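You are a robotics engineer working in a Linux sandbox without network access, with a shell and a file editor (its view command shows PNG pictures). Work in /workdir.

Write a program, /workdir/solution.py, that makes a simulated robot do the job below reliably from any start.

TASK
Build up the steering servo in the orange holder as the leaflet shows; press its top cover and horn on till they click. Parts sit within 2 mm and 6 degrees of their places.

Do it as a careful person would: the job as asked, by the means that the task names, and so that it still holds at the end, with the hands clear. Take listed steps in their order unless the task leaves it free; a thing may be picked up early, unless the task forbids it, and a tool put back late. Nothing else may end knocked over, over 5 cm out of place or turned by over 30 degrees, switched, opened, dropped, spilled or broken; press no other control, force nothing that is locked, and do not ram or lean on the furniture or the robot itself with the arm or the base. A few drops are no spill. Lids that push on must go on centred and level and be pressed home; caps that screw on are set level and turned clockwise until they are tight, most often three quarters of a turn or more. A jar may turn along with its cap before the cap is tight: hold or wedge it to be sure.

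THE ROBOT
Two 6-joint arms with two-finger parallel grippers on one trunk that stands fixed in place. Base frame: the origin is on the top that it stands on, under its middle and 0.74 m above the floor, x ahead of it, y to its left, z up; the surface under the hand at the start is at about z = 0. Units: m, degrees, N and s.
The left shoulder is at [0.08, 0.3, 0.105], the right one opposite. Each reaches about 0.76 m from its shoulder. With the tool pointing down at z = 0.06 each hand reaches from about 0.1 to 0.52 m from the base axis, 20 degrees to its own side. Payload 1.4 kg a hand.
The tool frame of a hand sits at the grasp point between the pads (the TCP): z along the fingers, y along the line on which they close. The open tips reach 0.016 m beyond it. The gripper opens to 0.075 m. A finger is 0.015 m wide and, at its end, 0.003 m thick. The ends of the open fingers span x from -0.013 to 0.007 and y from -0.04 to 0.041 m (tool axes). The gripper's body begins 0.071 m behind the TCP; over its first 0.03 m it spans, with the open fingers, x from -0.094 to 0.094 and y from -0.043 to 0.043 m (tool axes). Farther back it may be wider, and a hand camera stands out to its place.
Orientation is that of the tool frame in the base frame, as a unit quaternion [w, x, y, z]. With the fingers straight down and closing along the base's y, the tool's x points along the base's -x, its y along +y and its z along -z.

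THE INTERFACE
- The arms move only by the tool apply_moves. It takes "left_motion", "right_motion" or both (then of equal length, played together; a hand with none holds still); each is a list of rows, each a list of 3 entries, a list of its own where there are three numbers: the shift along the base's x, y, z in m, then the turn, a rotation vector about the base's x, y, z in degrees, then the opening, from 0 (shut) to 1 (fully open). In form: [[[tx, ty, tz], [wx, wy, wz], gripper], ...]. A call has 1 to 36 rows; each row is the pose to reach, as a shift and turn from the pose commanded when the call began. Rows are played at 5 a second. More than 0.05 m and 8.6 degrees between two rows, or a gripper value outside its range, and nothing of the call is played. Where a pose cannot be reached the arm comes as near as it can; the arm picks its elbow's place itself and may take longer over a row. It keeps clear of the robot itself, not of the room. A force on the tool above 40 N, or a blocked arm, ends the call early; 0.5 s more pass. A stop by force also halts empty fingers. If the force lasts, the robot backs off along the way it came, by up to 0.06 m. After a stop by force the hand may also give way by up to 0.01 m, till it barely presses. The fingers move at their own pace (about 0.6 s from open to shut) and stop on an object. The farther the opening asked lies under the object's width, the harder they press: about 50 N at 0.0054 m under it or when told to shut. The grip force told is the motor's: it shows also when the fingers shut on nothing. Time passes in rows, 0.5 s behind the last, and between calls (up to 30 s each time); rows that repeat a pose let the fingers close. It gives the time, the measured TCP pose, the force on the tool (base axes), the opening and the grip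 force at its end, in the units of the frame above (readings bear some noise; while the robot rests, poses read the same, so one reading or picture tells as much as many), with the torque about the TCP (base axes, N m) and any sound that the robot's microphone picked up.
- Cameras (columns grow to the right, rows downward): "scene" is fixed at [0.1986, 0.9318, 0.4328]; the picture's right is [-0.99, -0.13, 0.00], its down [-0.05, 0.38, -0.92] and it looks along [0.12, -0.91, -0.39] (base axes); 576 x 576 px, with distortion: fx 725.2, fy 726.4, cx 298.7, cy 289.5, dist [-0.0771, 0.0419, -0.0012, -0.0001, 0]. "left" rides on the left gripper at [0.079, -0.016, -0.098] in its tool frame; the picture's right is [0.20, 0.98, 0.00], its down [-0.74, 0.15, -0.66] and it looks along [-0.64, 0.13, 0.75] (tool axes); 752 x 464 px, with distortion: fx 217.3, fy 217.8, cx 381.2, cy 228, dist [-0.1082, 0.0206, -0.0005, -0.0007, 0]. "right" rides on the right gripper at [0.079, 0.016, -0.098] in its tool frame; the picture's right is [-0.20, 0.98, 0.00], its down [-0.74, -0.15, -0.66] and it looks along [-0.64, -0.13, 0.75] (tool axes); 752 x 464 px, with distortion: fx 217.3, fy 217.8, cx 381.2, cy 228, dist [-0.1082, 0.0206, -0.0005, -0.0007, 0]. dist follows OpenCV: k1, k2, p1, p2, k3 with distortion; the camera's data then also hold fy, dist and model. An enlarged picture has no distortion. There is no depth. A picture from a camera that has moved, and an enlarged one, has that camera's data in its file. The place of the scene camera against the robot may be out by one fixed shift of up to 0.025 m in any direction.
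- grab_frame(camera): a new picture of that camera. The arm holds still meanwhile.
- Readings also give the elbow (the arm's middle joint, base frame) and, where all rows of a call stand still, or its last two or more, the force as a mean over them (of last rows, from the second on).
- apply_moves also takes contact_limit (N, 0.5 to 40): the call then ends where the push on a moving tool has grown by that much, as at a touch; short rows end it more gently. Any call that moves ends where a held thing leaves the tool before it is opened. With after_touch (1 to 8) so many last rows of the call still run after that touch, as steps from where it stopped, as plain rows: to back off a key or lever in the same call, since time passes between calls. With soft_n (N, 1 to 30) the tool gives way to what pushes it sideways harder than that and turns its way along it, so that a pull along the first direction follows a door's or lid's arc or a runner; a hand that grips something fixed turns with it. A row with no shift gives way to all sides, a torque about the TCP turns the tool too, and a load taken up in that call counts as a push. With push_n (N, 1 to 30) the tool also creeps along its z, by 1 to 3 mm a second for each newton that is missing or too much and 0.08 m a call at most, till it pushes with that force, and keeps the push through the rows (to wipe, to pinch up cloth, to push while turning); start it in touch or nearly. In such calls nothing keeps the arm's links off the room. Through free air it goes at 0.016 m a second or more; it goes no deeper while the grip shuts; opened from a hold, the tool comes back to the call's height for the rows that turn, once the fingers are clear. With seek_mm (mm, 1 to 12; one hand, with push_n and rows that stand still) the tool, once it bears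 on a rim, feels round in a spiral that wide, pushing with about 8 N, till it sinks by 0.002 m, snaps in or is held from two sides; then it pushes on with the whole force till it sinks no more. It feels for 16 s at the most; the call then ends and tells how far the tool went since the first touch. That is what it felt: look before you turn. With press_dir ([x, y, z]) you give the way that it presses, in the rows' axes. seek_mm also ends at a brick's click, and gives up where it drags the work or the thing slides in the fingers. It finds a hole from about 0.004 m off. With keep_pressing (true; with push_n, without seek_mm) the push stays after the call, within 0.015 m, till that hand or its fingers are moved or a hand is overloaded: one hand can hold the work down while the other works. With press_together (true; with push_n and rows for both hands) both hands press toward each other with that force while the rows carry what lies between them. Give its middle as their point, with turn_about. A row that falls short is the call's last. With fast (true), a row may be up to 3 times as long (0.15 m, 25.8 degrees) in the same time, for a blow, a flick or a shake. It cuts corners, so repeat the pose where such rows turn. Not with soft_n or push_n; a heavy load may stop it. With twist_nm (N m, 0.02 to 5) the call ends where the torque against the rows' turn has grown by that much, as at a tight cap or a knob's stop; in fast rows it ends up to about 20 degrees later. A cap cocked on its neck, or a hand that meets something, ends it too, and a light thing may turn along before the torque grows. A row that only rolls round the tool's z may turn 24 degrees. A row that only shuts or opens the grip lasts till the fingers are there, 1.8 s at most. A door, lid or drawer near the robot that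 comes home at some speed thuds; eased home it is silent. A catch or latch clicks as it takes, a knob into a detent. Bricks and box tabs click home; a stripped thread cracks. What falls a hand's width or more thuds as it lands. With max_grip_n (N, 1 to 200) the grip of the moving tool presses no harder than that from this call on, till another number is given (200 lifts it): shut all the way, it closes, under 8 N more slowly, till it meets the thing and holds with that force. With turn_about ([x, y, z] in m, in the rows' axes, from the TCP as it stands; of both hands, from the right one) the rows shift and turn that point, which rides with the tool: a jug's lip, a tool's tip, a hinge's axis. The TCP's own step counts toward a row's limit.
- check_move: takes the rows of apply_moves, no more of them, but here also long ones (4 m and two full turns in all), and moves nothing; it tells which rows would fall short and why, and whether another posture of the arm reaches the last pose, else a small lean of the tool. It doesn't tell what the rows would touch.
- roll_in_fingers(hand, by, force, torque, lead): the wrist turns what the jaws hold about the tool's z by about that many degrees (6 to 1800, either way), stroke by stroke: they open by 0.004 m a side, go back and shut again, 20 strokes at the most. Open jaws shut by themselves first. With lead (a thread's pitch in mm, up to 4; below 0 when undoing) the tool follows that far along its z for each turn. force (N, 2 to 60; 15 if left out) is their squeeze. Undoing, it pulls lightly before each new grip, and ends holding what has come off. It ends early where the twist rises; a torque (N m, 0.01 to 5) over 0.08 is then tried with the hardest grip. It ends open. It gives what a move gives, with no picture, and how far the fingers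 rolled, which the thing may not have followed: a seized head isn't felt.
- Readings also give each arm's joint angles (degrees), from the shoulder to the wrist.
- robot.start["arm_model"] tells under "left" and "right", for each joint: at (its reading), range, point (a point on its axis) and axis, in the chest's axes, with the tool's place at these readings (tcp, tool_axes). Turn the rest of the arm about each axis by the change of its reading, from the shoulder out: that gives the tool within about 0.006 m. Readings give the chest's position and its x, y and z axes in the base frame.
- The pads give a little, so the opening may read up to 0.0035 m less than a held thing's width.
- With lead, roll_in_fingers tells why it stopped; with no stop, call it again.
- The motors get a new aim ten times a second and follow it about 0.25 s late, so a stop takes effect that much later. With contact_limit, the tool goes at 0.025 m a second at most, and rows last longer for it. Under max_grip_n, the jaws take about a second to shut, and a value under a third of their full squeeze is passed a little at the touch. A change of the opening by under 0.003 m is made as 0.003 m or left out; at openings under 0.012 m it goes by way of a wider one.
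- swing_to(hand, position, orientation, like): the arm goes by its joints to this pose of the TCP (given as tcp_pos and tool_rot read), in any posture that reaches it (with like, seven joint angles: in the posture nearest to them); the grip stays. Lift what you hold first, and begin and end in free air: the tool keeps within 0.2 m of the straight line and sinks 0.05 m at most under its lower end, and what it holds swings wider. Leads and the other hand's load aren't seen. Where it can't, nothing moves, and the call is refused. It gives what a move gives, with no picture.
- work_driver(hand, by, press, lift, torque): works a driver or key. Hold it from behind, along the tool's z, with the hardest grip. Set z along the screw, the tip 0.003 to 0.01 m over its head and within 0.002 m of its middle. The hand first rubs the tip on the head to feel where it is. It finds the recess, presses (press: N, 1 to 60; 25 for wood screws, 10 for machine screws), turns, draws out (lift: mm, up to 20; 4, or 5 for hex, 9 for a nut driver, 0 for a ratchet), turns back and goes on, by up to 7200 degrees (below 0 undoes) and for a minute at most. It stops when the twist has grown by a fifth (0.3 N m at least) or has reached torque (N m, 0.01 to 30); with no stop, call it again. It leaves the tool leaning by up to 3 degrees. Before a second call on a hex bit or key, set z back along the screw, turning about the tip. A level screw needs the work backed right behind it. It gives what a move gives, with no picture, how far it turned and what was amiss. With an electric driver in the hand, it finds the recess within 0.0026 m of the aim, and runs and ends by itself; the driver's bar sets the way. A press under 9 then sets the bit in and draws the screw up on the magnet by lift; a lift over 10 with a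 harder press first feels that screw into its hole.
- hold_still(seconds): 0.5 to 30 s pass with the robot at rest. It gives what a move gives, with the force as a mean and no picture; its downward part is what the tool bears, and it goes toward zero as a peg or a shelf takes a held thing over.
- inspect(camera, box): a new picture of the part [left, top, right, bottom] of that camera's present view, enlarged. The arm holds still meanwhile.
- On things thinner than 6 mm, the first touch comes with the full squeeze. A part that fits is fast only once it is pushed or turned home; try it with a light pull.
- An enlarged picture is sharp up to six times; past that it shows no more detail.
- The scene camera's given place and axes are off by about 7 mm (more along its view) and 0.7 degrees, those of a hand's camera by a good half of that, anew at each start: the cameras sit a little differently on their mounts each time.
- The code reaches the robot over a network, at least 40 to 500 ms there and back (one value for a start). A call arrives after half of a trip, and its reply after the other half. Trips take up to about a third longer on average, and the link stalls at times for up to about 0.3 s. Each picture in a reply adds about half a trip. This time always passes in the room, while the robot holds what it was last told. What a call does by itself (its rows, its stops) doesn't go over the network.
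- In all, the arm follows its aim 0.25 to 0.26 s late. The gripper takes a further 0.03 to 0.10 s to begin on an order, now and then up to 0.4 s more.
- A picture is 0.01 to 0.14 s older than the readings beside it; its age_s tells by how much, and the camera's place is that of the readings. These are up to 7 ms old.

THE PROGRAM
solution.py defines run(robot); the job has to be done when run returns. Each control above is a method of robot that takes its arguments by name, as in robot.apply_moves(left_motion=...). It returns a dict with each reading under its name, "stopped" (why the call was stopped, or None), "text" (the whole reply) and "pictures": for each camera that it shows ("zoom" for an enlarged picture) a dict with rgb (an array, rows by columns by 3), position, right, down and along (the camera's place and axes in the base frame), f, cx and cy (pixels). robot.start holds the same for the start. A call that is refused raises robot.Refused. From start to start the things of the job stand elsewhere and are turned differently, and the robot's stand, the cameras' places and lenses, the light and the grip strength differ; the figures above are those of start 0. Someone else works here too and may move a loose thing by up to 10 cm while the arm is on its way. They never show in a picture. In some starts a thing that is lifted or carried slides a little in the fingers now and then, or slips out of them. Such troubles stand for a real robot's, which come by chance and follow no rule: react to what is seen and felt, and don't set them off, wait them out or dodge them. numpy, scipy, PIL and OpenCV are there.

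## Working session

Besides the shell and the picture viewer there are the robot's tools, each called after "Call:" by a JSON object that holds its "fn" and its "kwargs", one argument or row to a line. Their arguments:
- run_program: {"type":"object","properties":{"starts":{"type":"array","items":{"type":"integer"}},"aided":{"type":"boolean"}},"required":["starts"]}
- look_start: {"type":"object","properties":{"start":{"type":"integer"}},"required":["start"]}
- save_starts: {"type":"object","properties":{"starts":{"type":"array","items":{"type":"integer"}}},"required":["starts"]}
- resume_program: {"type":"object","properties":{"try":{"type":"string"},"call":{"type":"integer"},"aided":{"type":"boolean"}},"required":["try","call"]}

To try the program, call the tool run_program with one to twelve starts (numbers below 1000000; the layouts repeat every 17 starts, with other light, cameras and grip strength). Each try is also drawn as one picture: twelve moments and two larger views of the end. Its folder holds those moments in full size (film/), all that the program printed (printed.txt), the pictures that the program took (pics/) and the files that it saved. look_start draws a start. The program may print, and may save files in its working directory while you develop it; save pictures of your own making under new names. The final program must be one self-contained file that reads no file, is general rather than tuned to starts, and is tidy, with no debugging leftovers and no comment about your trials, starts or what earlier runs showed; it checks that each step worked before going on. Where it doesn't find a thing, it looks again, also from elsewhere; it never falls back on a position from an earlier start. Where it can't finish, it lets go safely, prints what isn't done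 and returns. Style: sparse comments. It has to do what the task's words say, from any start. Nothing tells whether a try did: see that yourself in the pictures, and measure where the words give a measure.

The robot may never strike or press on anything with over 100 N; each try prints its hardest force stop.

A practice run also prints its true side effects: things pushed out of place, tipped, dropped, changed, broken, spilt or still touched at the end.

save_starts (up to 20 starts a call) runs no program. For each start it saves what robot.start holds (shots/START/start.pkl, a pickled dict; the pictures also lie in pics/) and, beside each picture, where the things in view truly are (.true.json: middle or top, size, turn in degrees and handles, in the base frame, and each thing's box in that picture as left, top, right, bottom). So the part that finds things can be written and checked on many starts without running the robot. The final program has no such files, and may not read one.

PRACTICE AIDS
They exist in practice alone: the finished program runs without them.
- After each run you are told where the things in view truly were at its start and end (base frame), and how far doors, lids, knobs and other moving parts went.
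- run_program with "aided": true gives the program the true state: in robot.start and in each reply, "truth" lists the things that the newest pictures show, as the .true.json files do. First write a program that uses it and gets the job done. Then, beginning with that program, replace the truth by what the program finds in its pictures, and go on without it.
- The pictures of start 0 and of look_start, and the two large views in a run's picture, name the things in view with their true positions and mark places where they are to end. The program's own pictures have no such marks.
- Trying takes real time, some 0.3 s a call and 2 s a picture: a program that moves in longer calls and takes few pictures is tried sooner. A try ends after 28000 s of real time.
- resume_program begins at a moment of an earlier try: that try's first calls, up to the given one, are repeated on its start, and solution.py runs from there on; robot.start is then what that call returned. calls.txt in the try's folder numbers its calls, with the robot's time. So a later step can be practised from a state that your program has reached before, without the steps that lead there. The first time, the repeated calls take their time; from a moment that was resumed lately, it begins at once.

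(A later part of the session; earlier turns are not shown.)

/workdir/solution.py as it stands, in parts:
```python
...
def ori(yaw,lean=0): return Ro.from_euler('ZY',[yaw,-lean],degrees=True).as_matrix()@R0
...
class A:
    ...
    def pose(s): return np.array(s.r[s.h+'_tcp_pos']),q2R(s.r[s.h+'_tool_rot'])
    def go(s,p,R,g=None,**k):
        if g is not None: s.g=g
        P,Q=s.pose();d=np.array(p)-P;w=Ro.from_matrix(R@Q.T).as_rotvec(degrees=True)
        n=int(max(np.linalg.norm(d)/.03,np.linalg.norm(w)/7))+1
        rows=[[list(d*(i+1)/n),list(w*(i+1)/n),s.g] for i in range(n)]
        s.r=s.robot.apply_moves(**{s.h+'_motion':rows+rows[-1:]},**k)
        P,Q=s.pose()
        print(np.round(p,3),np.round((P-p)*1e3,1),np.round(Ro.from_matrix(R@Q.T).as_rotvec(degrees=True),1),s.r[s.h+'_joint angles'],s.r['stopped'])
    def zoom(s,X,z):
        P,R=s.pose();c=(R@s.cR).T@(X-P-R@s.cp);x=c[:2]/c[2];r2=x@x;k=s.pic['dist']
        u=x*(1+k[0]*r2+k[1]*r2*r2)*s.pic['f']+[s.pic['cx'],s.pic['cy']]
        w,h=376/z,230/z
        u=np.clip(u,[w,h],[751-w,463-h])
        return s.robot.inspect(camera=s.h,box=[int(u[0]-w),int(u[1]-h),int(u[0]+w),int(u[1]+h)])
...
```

Call:
{"fn": "run_program", "kwargs": {
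  "starts": [0],
  "aided": true
}}

```text
start 0: the program ran to its end; ended at 148 s after 138 calls; force stops 0; side effects: none; picture: runs/005_start0/film.png
truly, at the start (base frame, m): servo case middle [0.268, -0.006, 0.03], turned 123.0 degrees; servo gear middle [0.356, 0.273, 0.024], turned -123.0 degrees; servo gear middle [0.413, 0.36, 0.025], turned -123.0 degrees; servo gear middle [0.457, 0.331, 0.025], turned -123.0 degrees; output gear middle [0.385, 0.317, 0.034], turned -123.0 degrees; ball bearing middle [0.428, 0.288, 0.023], turned -123.0 degrees; dust seal middle [0.399, 0.245, 0.022], turned -123.0 degrees; servo top cover middle [0.221, -0.107, 0.015], turned 56.0 degrees; servo horn middle [0.324, 0.209, 0.006], turned -69.0 degrees; peg block middle [0.406, 0.302, 0.013], turned -123.0 degrees; notebook middle [0.191, -0.438, 0.007], turned -143.0 degrees; leaflet middle [0.562, 0.001, 0.133], turned -126.0 degrees
truly, at the end (base frame, m): servo case middle [0.268, -0.006, 0.03], turned 123.0 degrees; servo gear middle [0.356, 0.273, 0.024], turned -123.0 degrees; servo gear middle [0.413, 0.36, 0.025], turned -123.0 degrees; servo gear middle [0.457, 0.331, 0.025], turned -123.0 degrees; output gear middle [0.385, 0.317, 0.034], turned -123.0 degrees; ball bearing middle [0.428, 0.288, 0.023], turned -123.0 degrees; dust seal middle [0.399, 0.245, 0.022], turned -123.0 degrees; servo top cover middle [0.221, -0.107, 0.015], turned 56.0 degrees; servo horn middle [0.324, 0.209, 0.006], turned -69.0 degrees; peg block middle [0.406, 0.302, 0.013], turned -123.0 degrees; notebook middle [0.191, -0.438, 0.007], turned -143.0 degrees; leaflet middle [0.562, 0.001, 0.133], turned -126.0 degrees
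-0.107  0.13 ] [ 0.  -0.2 -4.2] [-0.4 -0.3  0.2] [68.3, 14.5, 0.0, 91.9, 39.1, 89.7, -0.1] None
[0.324 0.209 0.13 ] [-0.2 -1.   4.3] [ 0.2  0.4 -0.3] [19.2, 10.8, 0.0, 90.6, 78.2, 90.0, 0.4] None
[0.324 0.209 0.058] [ 1.5 -1.7  0.6] [-0.1  0.1 -0.1] [19.3, 13.3, 0.0, 104.9, 61.7, 90.1, 0.3] None
[0.324 0.209 0.13 ] [-1.2  1.5 -3.6] [-0.3 -0.5 -0. ] [18.9, 11.4, 0.0, 91.9, 77.3, 90.1, -0.1] None
[0.324 0.209 0.13 ] [ 1.2 -0.9  1.6] [-0.   0.1  0.6] [11.2, 5.6, 0.0, 97.2, 77.0, 90.1, 61.6] None
[0.324 0.209 0.058] [0.3 1.1 1.6] [-0.   0.6  0.1] [10.9, 6.8, 0.0, 112.3, 60.2, 90.1, 61.8] None
[0.324 0.209 0.13 ] [-2.1 -0.2 -3.1] [-0.2 -0.6 -0.6] [11.1, 5.4, 0.0, 98.5, 76.6, 90.1, 62.6] None
[0.324 0.209 0.13 ] [1.5 0.8 1.6] [-0.1 -0.4  0. ] [26.7, 6.0, 0.0, 96.8, 77.6, 89.9, -62.2] None
[0.324 0.209 0.058] [1.  0.1 1.5] [0.1 0.2 0. ] [26.9, 7.4, 0.0, 111.7, 60.6, 90.0, -62.0] None
[0.324 0.209 0.13 ] [-1.7 -0.4 -2.2] [-0.1 -0.4  0. ] [27.2, 5.5, 0.0, 98.2, 76.7, 90.0, -61.9] None
[0.324 0.209 0.13 ] [ 1.  -0.2  1.1] [-0.4  0.1  0.3] [19.2, -20.8, 0.0, 124.2, 41.6, 90.2, -0.3] None
[0.324 0.209 0.058] [-0.1 -0.6  2.1] [0.1 0.4 0.2] [19.1, -18.8, 0.0, 139.5, 24.0, 90.1, 0.0] None
[0.324 0.209 0.13 ] [-2.3  0.9 -4.8] [-0.  -0.6 -0.2] [19.0, -21.1, 0.0, 125.6, 41.0, 90.0, 0.2] None
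[0.406 0.302 0.12 ] [ 1.3 -1.4  4.4] [ 0.   0.5 -0.1] [-0.1, 26.6, 0.0, 71.7, 81.2, 90.0, 0.0] None
[0.406 0.302 0.09 ] [ 0.2 -0.2 -2.6] [ 0.  -0.1 -0.2] [-0.3, 26.7, 0.0, 80.0, 73.3, 90.0, -0.1] None
[0.406 0.302 0.12 ] [ 0.1  0.6 -0.1] [ 0.   0.1 -0.2] [-0.4, 26.5, 0.0, 72.9, 80.5, 90.0, -0.2] None
[0.406 0.302 0.12 ] [ 0.3  0.2 -0.3] [-0.1 -0.6  0.7] [-6.1, 22.5, 0.0, 78.8, 79.3, 90.1, 53.2] None
[0.406 0.302 0.09 ] [0.9 0.2 1.4] [ 0.1  0.2 -0.3] [-6.3, 21.9, 0.0, 86.1, 71.8, 89.8, 53.9] None
[0.406 0.302 0.12 ] [-1.5  0.2 -3.4] [ 0.2 -0.1 -0.1] [-6.3, 21.6, 0.0, 80.8, 77.8, 89.8, 53.7] None
[0.406 0.302 0.12 ] [1.4 1.9 2.2] [ 0.2 -0.3 -0.2] [5.8, 20.7, 0.0, 80.6, 78.9, 89.8, -64.0] None
[0.406 0.302 0.09 ] [-0.3 -1.8 -0.9] [ 0.3 -0.   0. ] [6.4, 20.4, 0.0, 88.6, 71.1, 89.8, -63.6] None
[0.406 0.302 0.12 ] [-1.6 -1.1 -0.6] [-0.2 -0.  -0.1] [6.5, 19.9, 0.0, 82.4, 77.8, 90.2, -63.4] None
[0.406 0.302 0.12 ] [2. 1. 2.] [-0.5 -0.1  0.2] [-8.3, -4.4, 0.0, 114.4, 38.0, 65.2, -34.5] None
[0.406 0.302 0.09 ] [ 0.4 -0.3  2.8] [-0.2  0.7 -0.3] [-8.3, -4.3, 0.0, 121.5, 29.8, 65.0, -33.7] None
[0.406 0.302 0.12 ] [-0.9 -0.9 -3.9] [ 0.3 -0.4 -0.2] [-8.3, -4.7, 0.0, 116.1, 36.7, 64.8, -33.6] None
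```

```bash
cd /workdir; cat > util.py <<'E'
import numpy as np, pickle, cv2
from PIL import Image
def sheet(ims,name,cols=2,gamma=0.7,scale=1):
    h=max(i.shape[0] for i in ims);w=max(i.shape[1] for i in ims)
    rows=(len(ims)+cols-1)//cols
    W=np.zeros((rows*h,cols*w,3),np.uint8)
    for j,i in enumerate(ims):
        if i.ndim==2: i=np.dstack([i]*3)
        W[j//cols*h:j//cols*h+i.shape[0],j%cols*w:j%cols*w+i.shape[1]]=(255*(i/255.)**gamma)
    if scale!=1: W=cv2.resize(W,None,fx=scale,fy=scale,interpolation=cv2.INTER_AREA if scale<1 else cv2.INTER_CUBIC)
    Image.fromarray(W).save('/workdir/pics/'+name+'.png')
E
python3 -c "
from util import *
L=pickle.load(open('runs/005_start0/exp2.pkl','rb'))
print([(i,l[0]) for i,l in enumerate(L)])
sheet([L[i][2]['rgb'] for i in (0,1,5,7,8,9)],'a')
sheet([L[i][2]['rgb'] for i in (11,13,19,20,21,23)],'b')
"
```

```text
[(0, 'fing'), (1, 'fingz'), (2, 'fing'), (3, 'fingz'), (4, 'fing'), (5, 'fingz'), (6, 'fing'), (7, 'fingz'), (8, 'holder'), (9, 'holderz'), (10, 'holder'), (11, 'holderz'), (12, 'holder'), (13, 'holderz'), (14, 'holder'), (15, 'holderz'), (16, 'holder'), (17, 'holderz'), (18, 'holder'), (19, 'holderz'), (20, 'case'), (21, 'case'), (22, 'case'), (23, 'case'), (24, 'cover'), (25, 'cover'), (26, 'cover'), (27, 'cover'), (28, 'horn'), (29, 'horn'), (30, 'horn'), (31, 'horn'), (32, 'block'), (33, 'blockz'), (34, 'g0'), (35, 'g1'), (36, 'g2'), (37, 'g3'), (38, 'g4'), (39, 'g5'), (40, 'block'), (41, 'blockz'), (42, 'g0'), (43, 'g1'), (44, 'g2'), (45, 'g3'), (46, 'g4'), (47, 'g5'), (48, 'block'), (49, 'blockz'), (50, 'g0'), (51, 'g1'), (52, 'g2'), (53, 'g3'), (54, 'g4'), (55, 'g5'), (56, 'block'), (57, 'blockz'), (58, 'g0'), (59, 'g1'), (60, 'g2'), (61, 'g3'), (62, 'g4'), (63, 'g5')]
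```

View /workdir/pics/a.png

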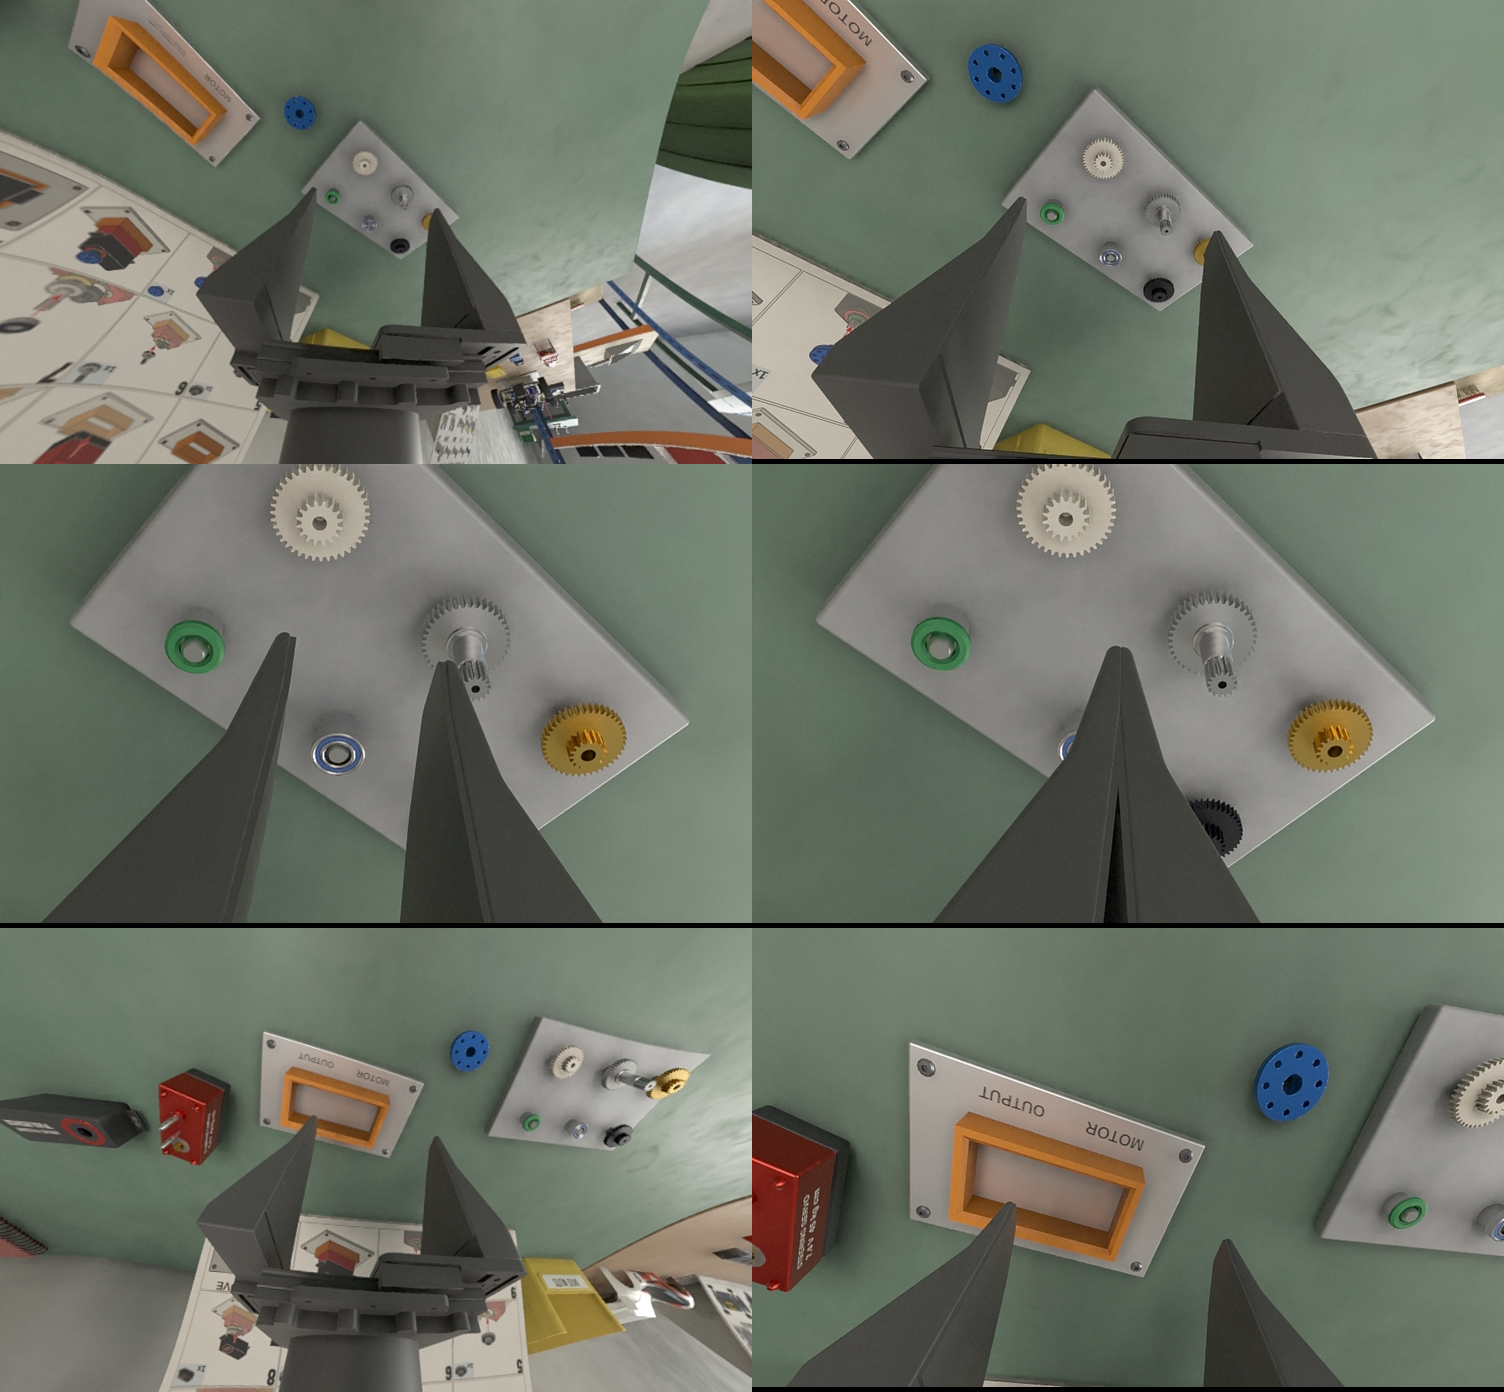

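View /workdir/pics/b.png

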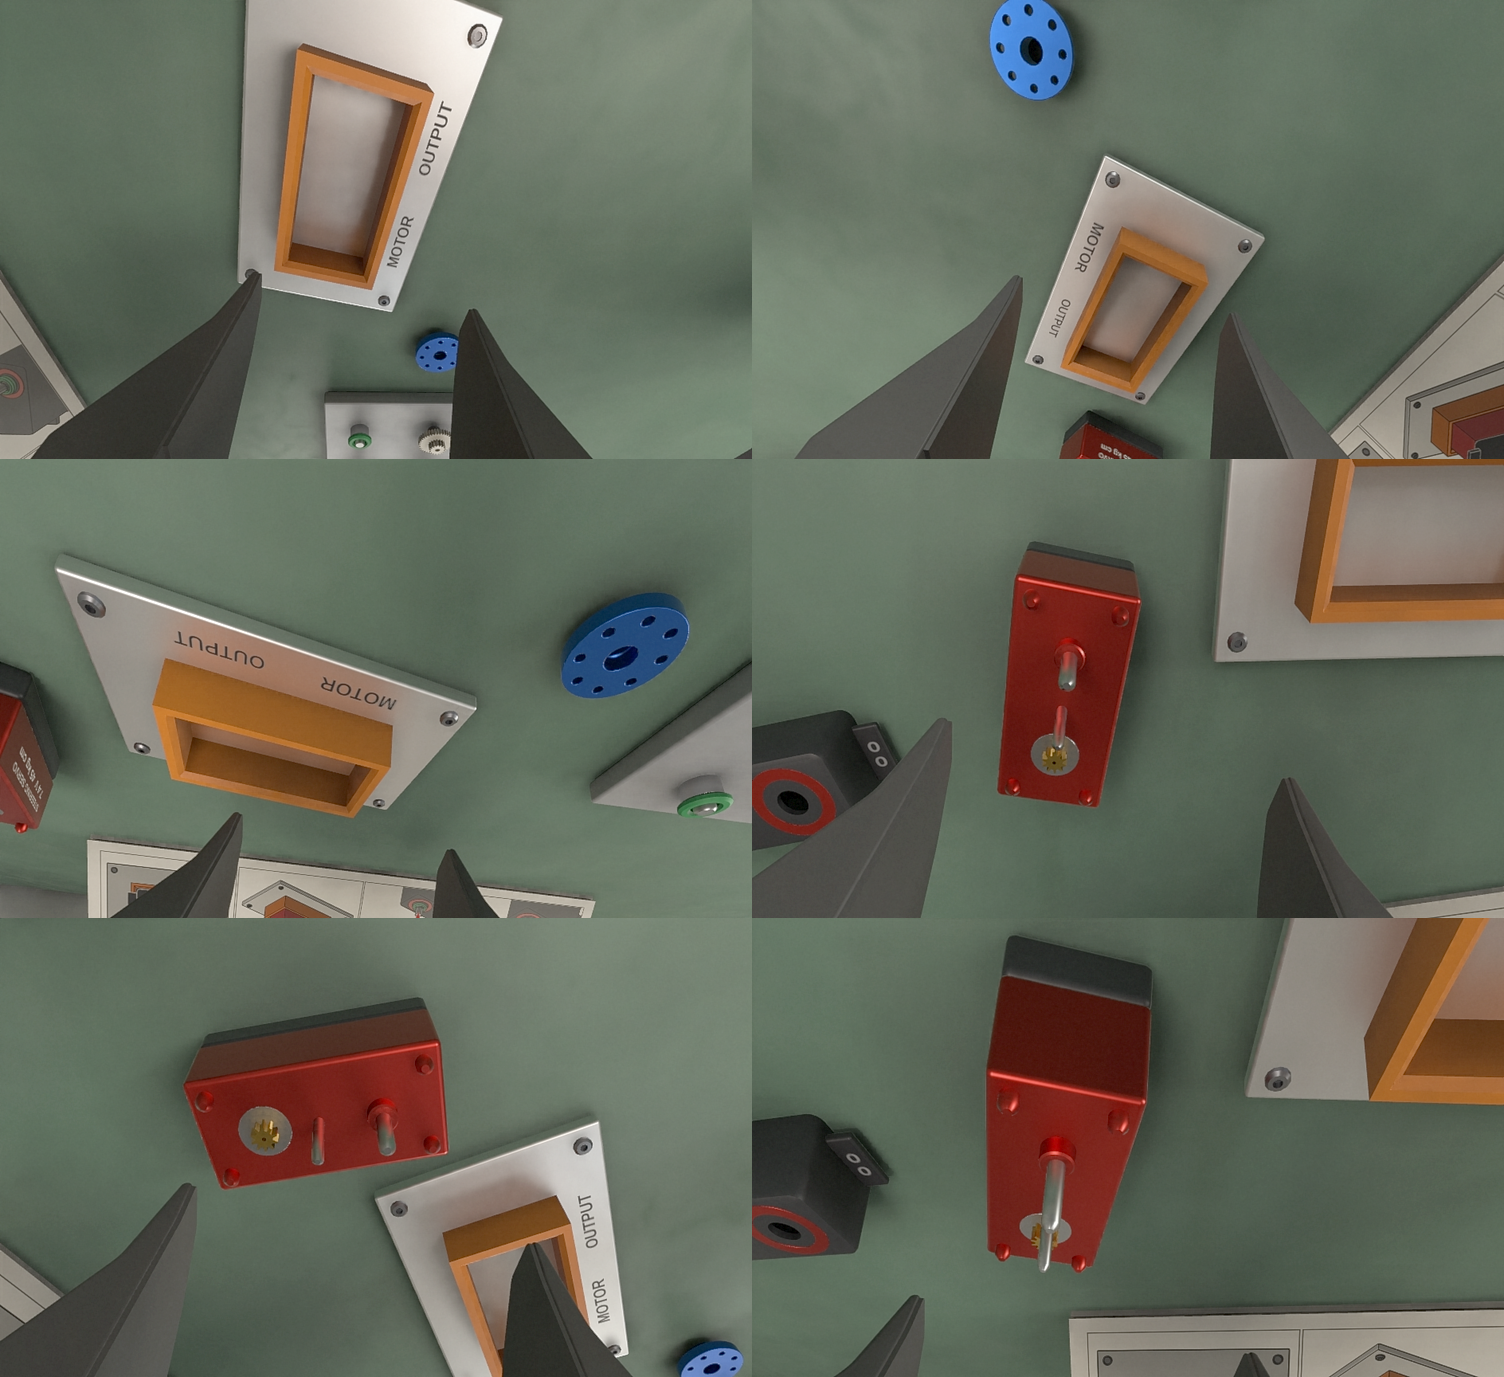

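```bash
cd /workdir; python3 -c "
from util import *
L=pickle.load(open('runs/005_start0/exp2.pkl','rb'))
sheet([L[i][2]['rgb'] for i in (25,27,29,31)],'a')
sheet([L[i][2]['rgb'] for i in range(58,64)],'b')
"
```

```text
(no output)
```

View /workdir/pics/a.png

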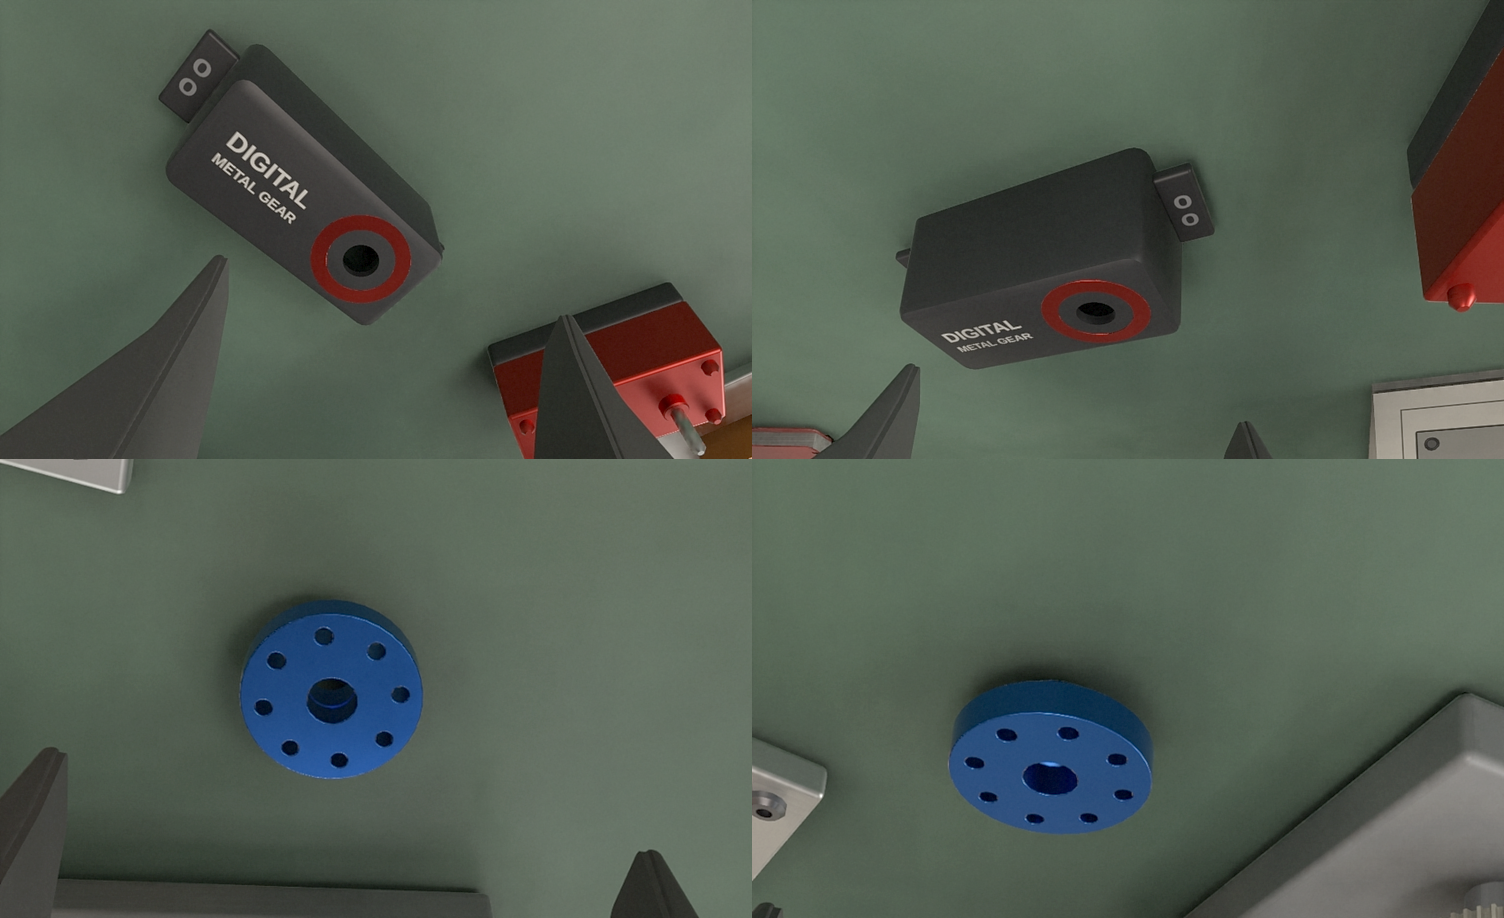

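View /workdir/pics/b.png

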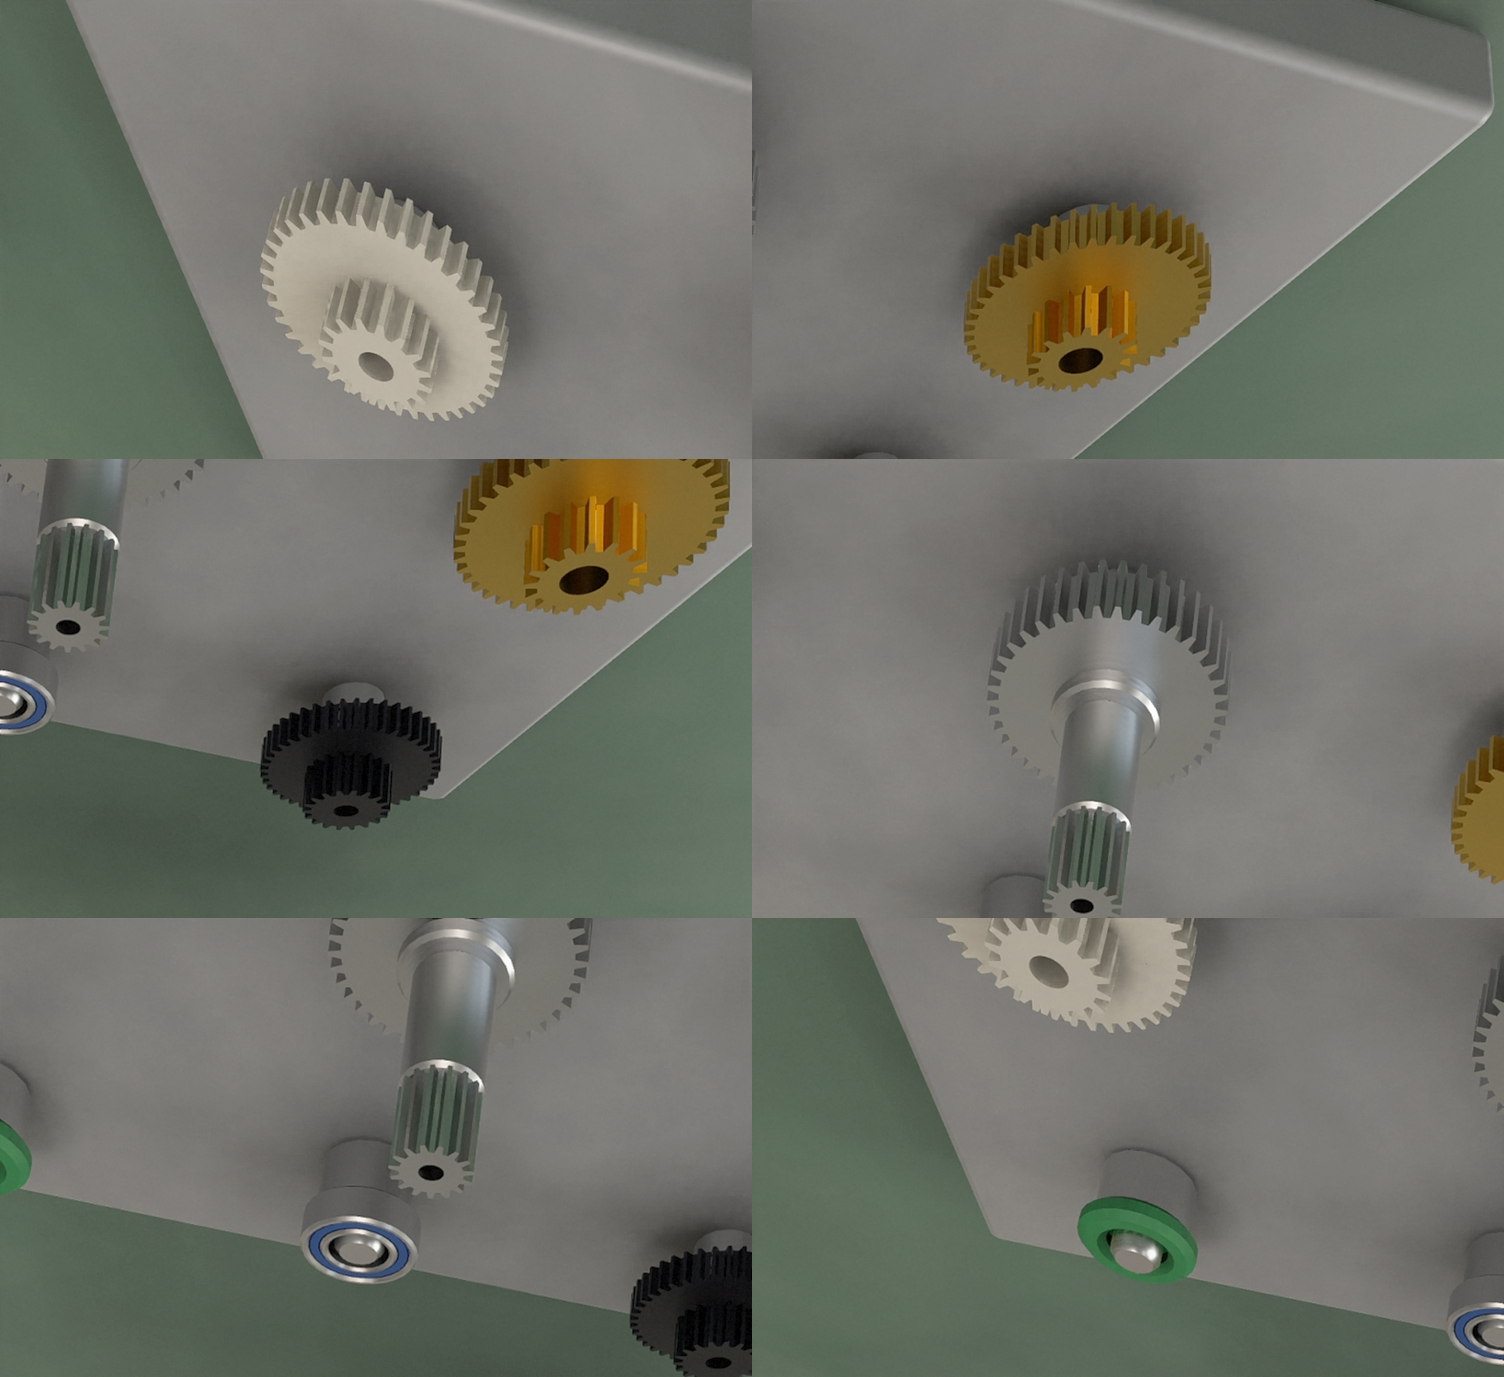

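```bash
cd /workdir; sed -n '1,/^def run/p' solution.py | sed '$d' > explib.py; cp explib.py solution.py; cat >> solution.py <<'E'
def run(robot):
    a=A(robot,'left');L=[]
    S=robot.start['pictures']['scene']
    def scene():
        P,R=a.pose();c=np.array([S['right'],S['down'],S['along']])@(P+R[:,2]*.0-S['position']);u=c[:2]/c[2]*S['f']+[S['cx'],S['cy']]
        r=robot.inspect(camera='scene',box=[int(u[0]-56),int(u[1]-66),int(u[0]+56),int(u[1]+46)]);L.append(('s',{k:v for k,v in a.r.items() if k!='pictures'},r['pictures']['zoom']))
    a.go([.25,.5,.12],ori(0))
    for yaw,g in((0,0),(0,1),(90,.3),(90,0)):
        a.go([.2,.62,.17],ori(yaw),g);a.go([.2,.62,.17],ori(yaw),g);scene()
    for g in (1,.6,.3,0):
        a.go([.25,.5,.1],ori(20),g);a.go([.25,.5,.1],ori(20),g)
        P,R=a.pose()
        for s in ((-1,1) if g>0 else (0,)):
            r=a.zoom(P+R[:,2]*.012+R[:,1]*s*g*.0375,6);L.append(('t',{k:v for k,v in a.r.items() if k!='pictures'},r['pictures']['zoom']))
    pickle.dump(L,open('exp3.pkl','wb'))
E
```

```text
(no output)
```

Call:
{"fn": "run_program", "kwargs": {
  "starts": [1],
  "aided": true
}}

```text
start 1: the program crashed; ended at 5 s after 4 calls; force stops 0; side effects: none; picture: runs/006_start1/film.png
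truly, at the start (base frame, m): servo case middle [0.358, 0.303, 0.03], turned 70.0 degrees; servo gear middle [0.451, 0.209, 0.024], turned -109.0 degrees; servo gear middle [0.485, 0.307, 0.025], turned -109.0 degrees; servo gear middle [0.534, 0.29, 0.025], turned -109.0 degrees; output gear middle [0.468, 0.258, 0.034], turned -109.0 degrees; ball bearing middle [0.517, 0.241, 0.023], turned -109.0 degrees; dust seal middle [0.5, 0.192, 0.022], turned -109.0 degrees; servo top cover middle [0.178, 0.117, 0.015], turned -44.0 degrees; servo horn middle [0.464, 0.093, 0.006], turned -31.0 degrees; peg block middle [0.492, 0.25, 0.013], turned -109.0 degrees; notebook middle [0.191, -0.438, 0.007], turned -143.0 degrees; leaflet middle [0.496, -0.098, 0.133], turned -132.0 degrees
truly, at the end (base frame, m): servo case middle [0.358, 0.303, 0.03], turned 70.0 degrees; servo gear middle [0.451, 0.209, 0.024], turned -109.0 degrees; servo gear middle [0.485, 0.307, 0.025], turned -109.0 degrees; servo gear middle [0.534, 0.29, 0.025], turned -109.0 degrees; output gear middle [0.468, 0.258, 0.034], turned -109.0 degrees; ball bearing middle [0.517, 0.241, 0.023], turned -109.0 degrees; dust seal middle [0.5, 0.192, 0.022], turned -109.0 degrees; servo top cover middle [0.178, 0.117, 0.015], turned -44.0 degrees; servo horn middle [0.464, 0.093, 0.006], turned -31.0 degrees; notebook middle [0.191, -0.438, 0.007], turned -143.0 degrees; leaflet middle [0.496, -0.098, 0.133], turned -132.0 degrees
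[0.25 0.5  0.12] [ 1.3 -0.6 -1.7] [ 0.  -0.3  0. ] [-40.2, 8.1, 0.0, 97.4, 74.7, 90.2, -40.1] None
[0.2  0.62 0.17] [  4.7 -13.6  -4.9] [-0.6  0.6 -0.1] [-58.4, 19.9, 0.0, 71.9, 87.4, 89.8, -58.4] None
[0.2  0.62 0.17] [ 3.6 -9.9 -5.7] [-0.6  0.6  0. ] [-58.9, 20.4, 0.0, 71.3, 87.4, 89.8, -58.9] None
Traceback (most recent call last):
  File "solution.py", line 34, in run
    a.go([.2,.62,.17],ori(yaw),g);a.go([.2,.62,.17],ori(yaw),g);scene()
                                                                ~~~~~^^
  File "solution.py", line 31, in scene
    r=robot.inspect(camera='scene',box=[int(u[0]-56),int(u[1]-66),int(u[0]+56),int(u[1]+46)]);L.append(('s',{k:v for k,v in a.r.items() if k!='pictures'},r['pictures']['zoom']))
Refused: 598 is not a number from 0 to 576
```

```bash
cd /workdir; python3 -c "
from util import *
L=pickle.load(open('runs/006_start1/exp3.pkl','rb'))
for l in L: print(l[1]['left_opening'],l[1]['left_tcp_pos'],l[2]['f'],l[2]['cx'],l[2]['cy'],l[2]['position'])
sheet([L[i][2]['rgb'] for i in range(4)]+[L[i][2]['rgb'][:,88:664] for i in (4,5,8,9,10)],'a',3,0.55)
"
```

```text
Traceback (most recent call last):
  File "<string>", line 3, in <module>
    L=pickle.load(open('runs/006_start1/exp3.pkl','rb'))
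                  ~~~~^^^^^^^^^^^^^^^^^^^^^^^^^^^^^^^^^
FileNotFoundError: [Errno 2] No such file or directory: 'runs/006_start1/exp3.pkl'
```

View /workdir/pics/a.png

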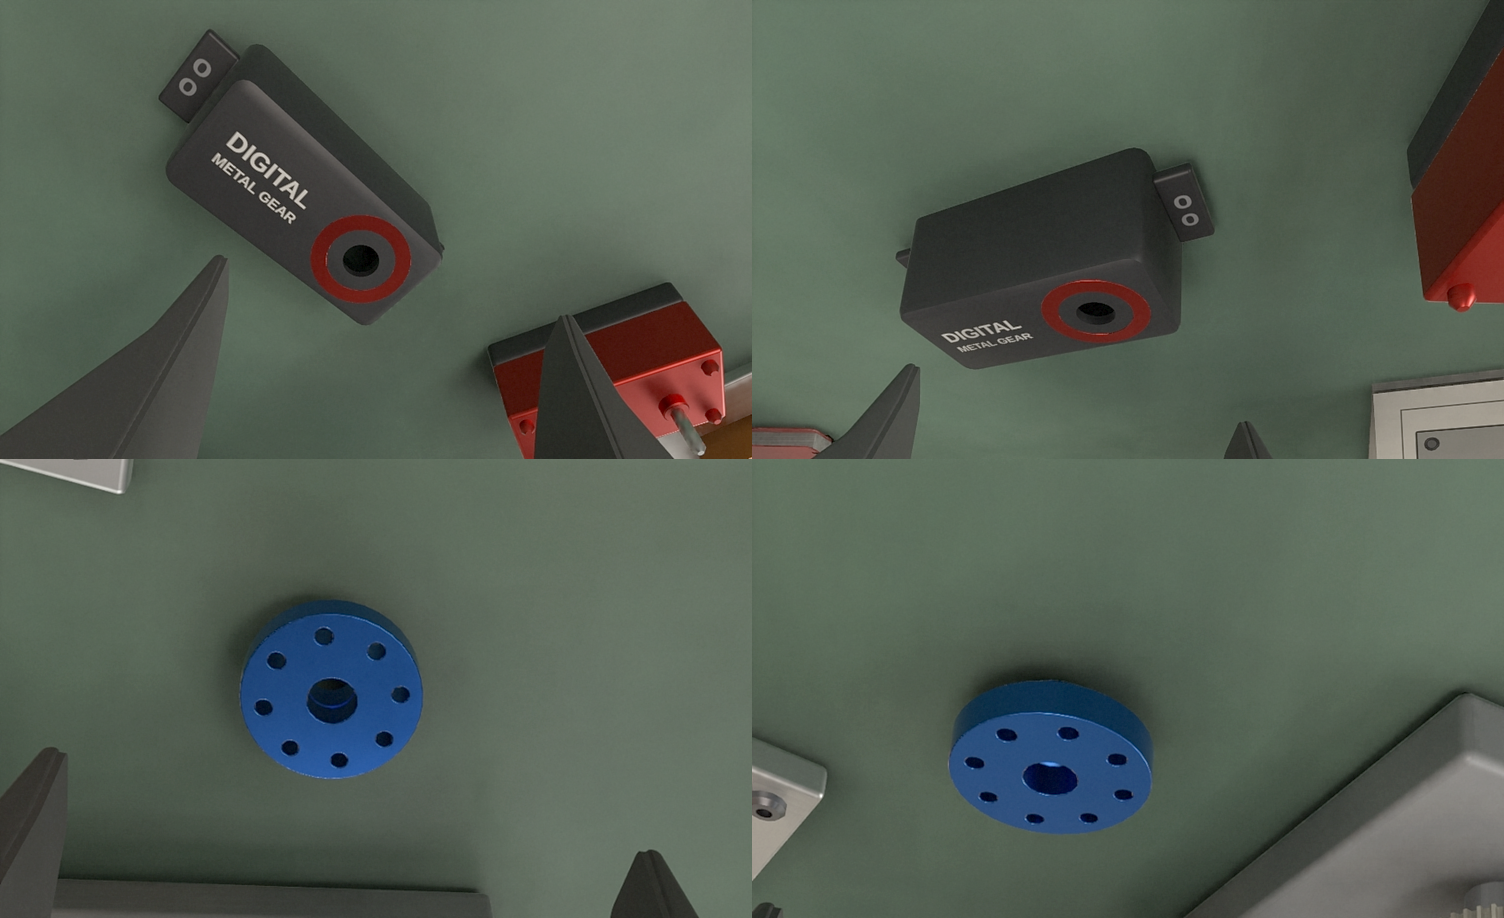

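```bash
cd /workdir; sed -i 's/\[.2,.62,.17\]/[.34,.55,.12]/g' solution.py
```

```text
(no output)
```

Call:
{"fn": "run_program", "kwargs": {
  "starts": [1],
  "aided": true
}}

```text
start 1: the program ran to its end; ended at 26 s after 28 calls; force stops 0; side effects: none; picture: runs/007_start1/film.png
truly, at the start (base frame, m): servo case middle [0.358, 0.303, 0.03], turned 70.0 degrees; servo gear middle [0.451, 0.209, 0.024], turned -109.0 degrees; servo gear middle [0.485, 0.307, 0.025], turned -109.0 degrees; servo gear middle [0.534, 0.29, 0.025], turned -109.0 degrees; output gear middle [0.468, 0.258, 0.034], turned -109.0 degrees; ball bearing middle [0.517, 0.241, 0.023], turned -109.0 degrees; dust seal middle [0.5, 0.192, 0.022], turned -109.0 degrees; servo top cover middle [0.178, 0.117, 0.015], turned -44.0 degrees; servo horn middle [0.464, 0.093, 0.006], turned -31.0 degrees; peg block middle [0.492, 0.25, 0.013], turned -109.0 degrees; notebook middle [0.191, -0.438, 0.007], turned -143.0 degrees; leaflet middle [0.496, -0.098, 0.133], turned -132.0 degrees
truly, at the end (base frame, m): servo case middle [0.358, 0.303, 0.03], turned 70.0 degrees; servo gear middle [0.451, 0.209, 0.024], turned -109.0 degrees; servo gear middle [0.485, 0.307, 0.025], turned -109.0 degrees; servo gear middle [0.534, 0.29, 0.025], turned -109.0 degrees; output gear middle [0.468, 0.258, 0.034], turned -109.0 degrees; ball bearing middle [0.517, 0.241, 0.023], turned -109.0 degrees; dust seal middle [0.5, 0.192, 0.022], turned -109.0 degrees; servo top cover middle [0.178, 0.117, 0.015], turned -44.0 degrees; servo horn middle [0.464, 0.093, 0.006], turned -31.0 degrees; notebook middle [0.191, -0.438, 0.007], turned -143.0 degrees; leaflet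 middle [0.496, -0.098, 0.133], turned -132.0 degrees; peg block middle [0.492, 0.25, 0.013], turned -109.0 degrees
[0.25 0.5  0.12] [ 1.3 -0.6 -1.7] [ 0.  -0.3  0. ] [-40.2, 8.1, 0.0, 97.4, 74.7, 90.2, -40.1] None
[0.34 0.55 0.12] [-1.9  0.1  1.9] [-0.2  0.3  0. ] [-37.8, 30.8, 0.0, 65.9, 82.8, 90.0, -37.8] None
[0.34 0.55 0.12] [ 0.3  0.1 -0.2] [-0.1  0.1  0. ] [-37.6, 31.7, 0.0, 65.1, 83.1, 90.0, -37.6] None
[0.34 0.55 0.12] [-0.4 -0.2 -0.3] [ 0.5 -0.2 -0.1] [-37.8, 32.1, 0.0, 64.7, 83.7, 89.8, -37.7] None
[0.34 0.55 0.12] [ 0.4  0.2 -1.1] [ 0.1 -0.2 -0.1] [-37.6, 32.0, 0.0, 64.8, 83.3, 90.1, -37.5] None
[0.34 0.55 0.12] [0.9 0.4 0.5] [-0.2 -0.4  0.5] [-46.1, 31.3, 0.0, 65.6, 83.2, 90.4, 43.4] None
[0.34 0.55 0.12] [0.3 0.  0.3] [-0.  -0.2  0.2] [-46.3, 31.0, 0.0, 66.1, 83.0, 90.1, 43.6] None
[0.34 0.55 0.12] [-0.8 -0.9 -1.4] [ 0.2 -0.  -0.2] [-46.5, 30.6, 0.0, 67.1, 82.4, 89.9, 43.7] None
[0.34 0.55 0.12] [0.2 0.1 1.3] [-0.2  0.2 -0.2] [-46.4, 30.6, 0.0, 66.4, 82.6, 90.0, 43.7] None
[0.25 0.5  0.1 ] [-0.6  1.8  0.9] [ 0.3  0.1 -0.1] [-43.3, 10.1, 0.0, 99.1, 71.0, 89.8, -23.2] None
[0.25 0.5  0.1 ] [-0.2 -0.1 -0.7] [ 0.  -0.2 -0.1] [-42.9, 9.9, 0.0, 99.7, 70.6, 90.1, -22.8] None
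[0.25 0.5  0.1 ] [-0.1 -0.2 -0.3] [ 0.1 -0.1  0.3] [-42.9, 9.8, 0.0, 99.7, 70.6, 89.9, -23.2] None
[0.25 0.5  0.1 ] [0.7 0.1 0. ] [-0.1  0.3 -0. ] [-42.9, 9.6, 0.0, 99.8, 70.3, 89.9, -22.8] None
[0.25 0.5  0.1 ] [-0.2 -0.9  0.5] [-0.2  0.1 -0. ] [-42.8, 9.4, 0.0, 99.9, 70.4, 90.1, -22.6] None
[0.25 0.5  0.1 ] [-0.1 -0.4  0.2] [-0.2  0.1 -0.1] [-42.8, 9.6, 0.0, 99.8, 70.4, 90.1, -22.7] None
[0.25 0.5  0.1 ] [0.3 0.  0.2] [-0.1 -0.   0.1] [-42.8, 9.8, 0.0, 99.6, 70.6, 90.1, -22.8] None
[0.25 0.5  0.1 ] [ 0.  -0.2  0.2] [ 0.2 -0.1 -0. ] [-42.9, 9.9, 0.0, 99.4, 70.8, 89.8, -22.9] None
```

```bash
cd /workdir; python3 -c "
from util import *
L=pickle.load(open('runs/007_start1/exp3.pkl','rb'))
for l in L: print(l[1]['left_opening'],l[1]['left_tcp_pos'],l[2]['f'],l[2]['cx'],l[2]['cy'],l[2]['position'])
sheet([L[i][2]['rgb'] for i in range(4)]+[L[i][2]['rgb'][:,88:664] for i in (4,5,8,9,10)],'a',3,0.55)
"
```

```text
0.0 [0.3403, 0.5501, 0.1198] 3615.8 311.9 -470.9 [0.3508 0.9767 0.3191]
0.0746 [0.3404, 0.5502, 0.1189] 3613.0 311.9 -475.4 [0.3508 0.9767 0.3191]
0.0224 [0.3403, 0.55, 0.1203] 3615.8 311.9 -465.8 [0.3508 0.9767 0.3191]
0.0 [0.3402, 0.5501, 0.1213] 3615.8 306.9 -460.6 [0.3508 0.9767 0.3191]
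0.0743 [0.2498, 0.4999, 0.0993] 1251.0 741.1 403.5 [0.182  0.4572 0.1971]
0.0743 [0.2498, 0.4999, 0.0993] 1250.0 38.5 286.0 [0.182  0.4572 0.1971]
0.0452 [0.2507, 0.5001, 0.1] 1273.7 592.8 380.3 [0.1818 0.4569 0.1972]
0.0452 [0.2507, 0.5001, 0.1] 1277.0 166.5 307.8 [0.1818 0.4569 0.1972]
0.0223 [0.2499, 0.4996, 0.1002] 1282.5 483.8 362.0 [0.1818 0.4562 0.1978]
0.0223 [0.2499, 0.4996, 0.1002] 1284.8 269.8 326.0 [0.1818 0.4562 0.1978]
0.0 [0.25, 0.4998, 0.1002] 1285.9 373.6 343.7 [0.1818 0.4574 0.1982]
```

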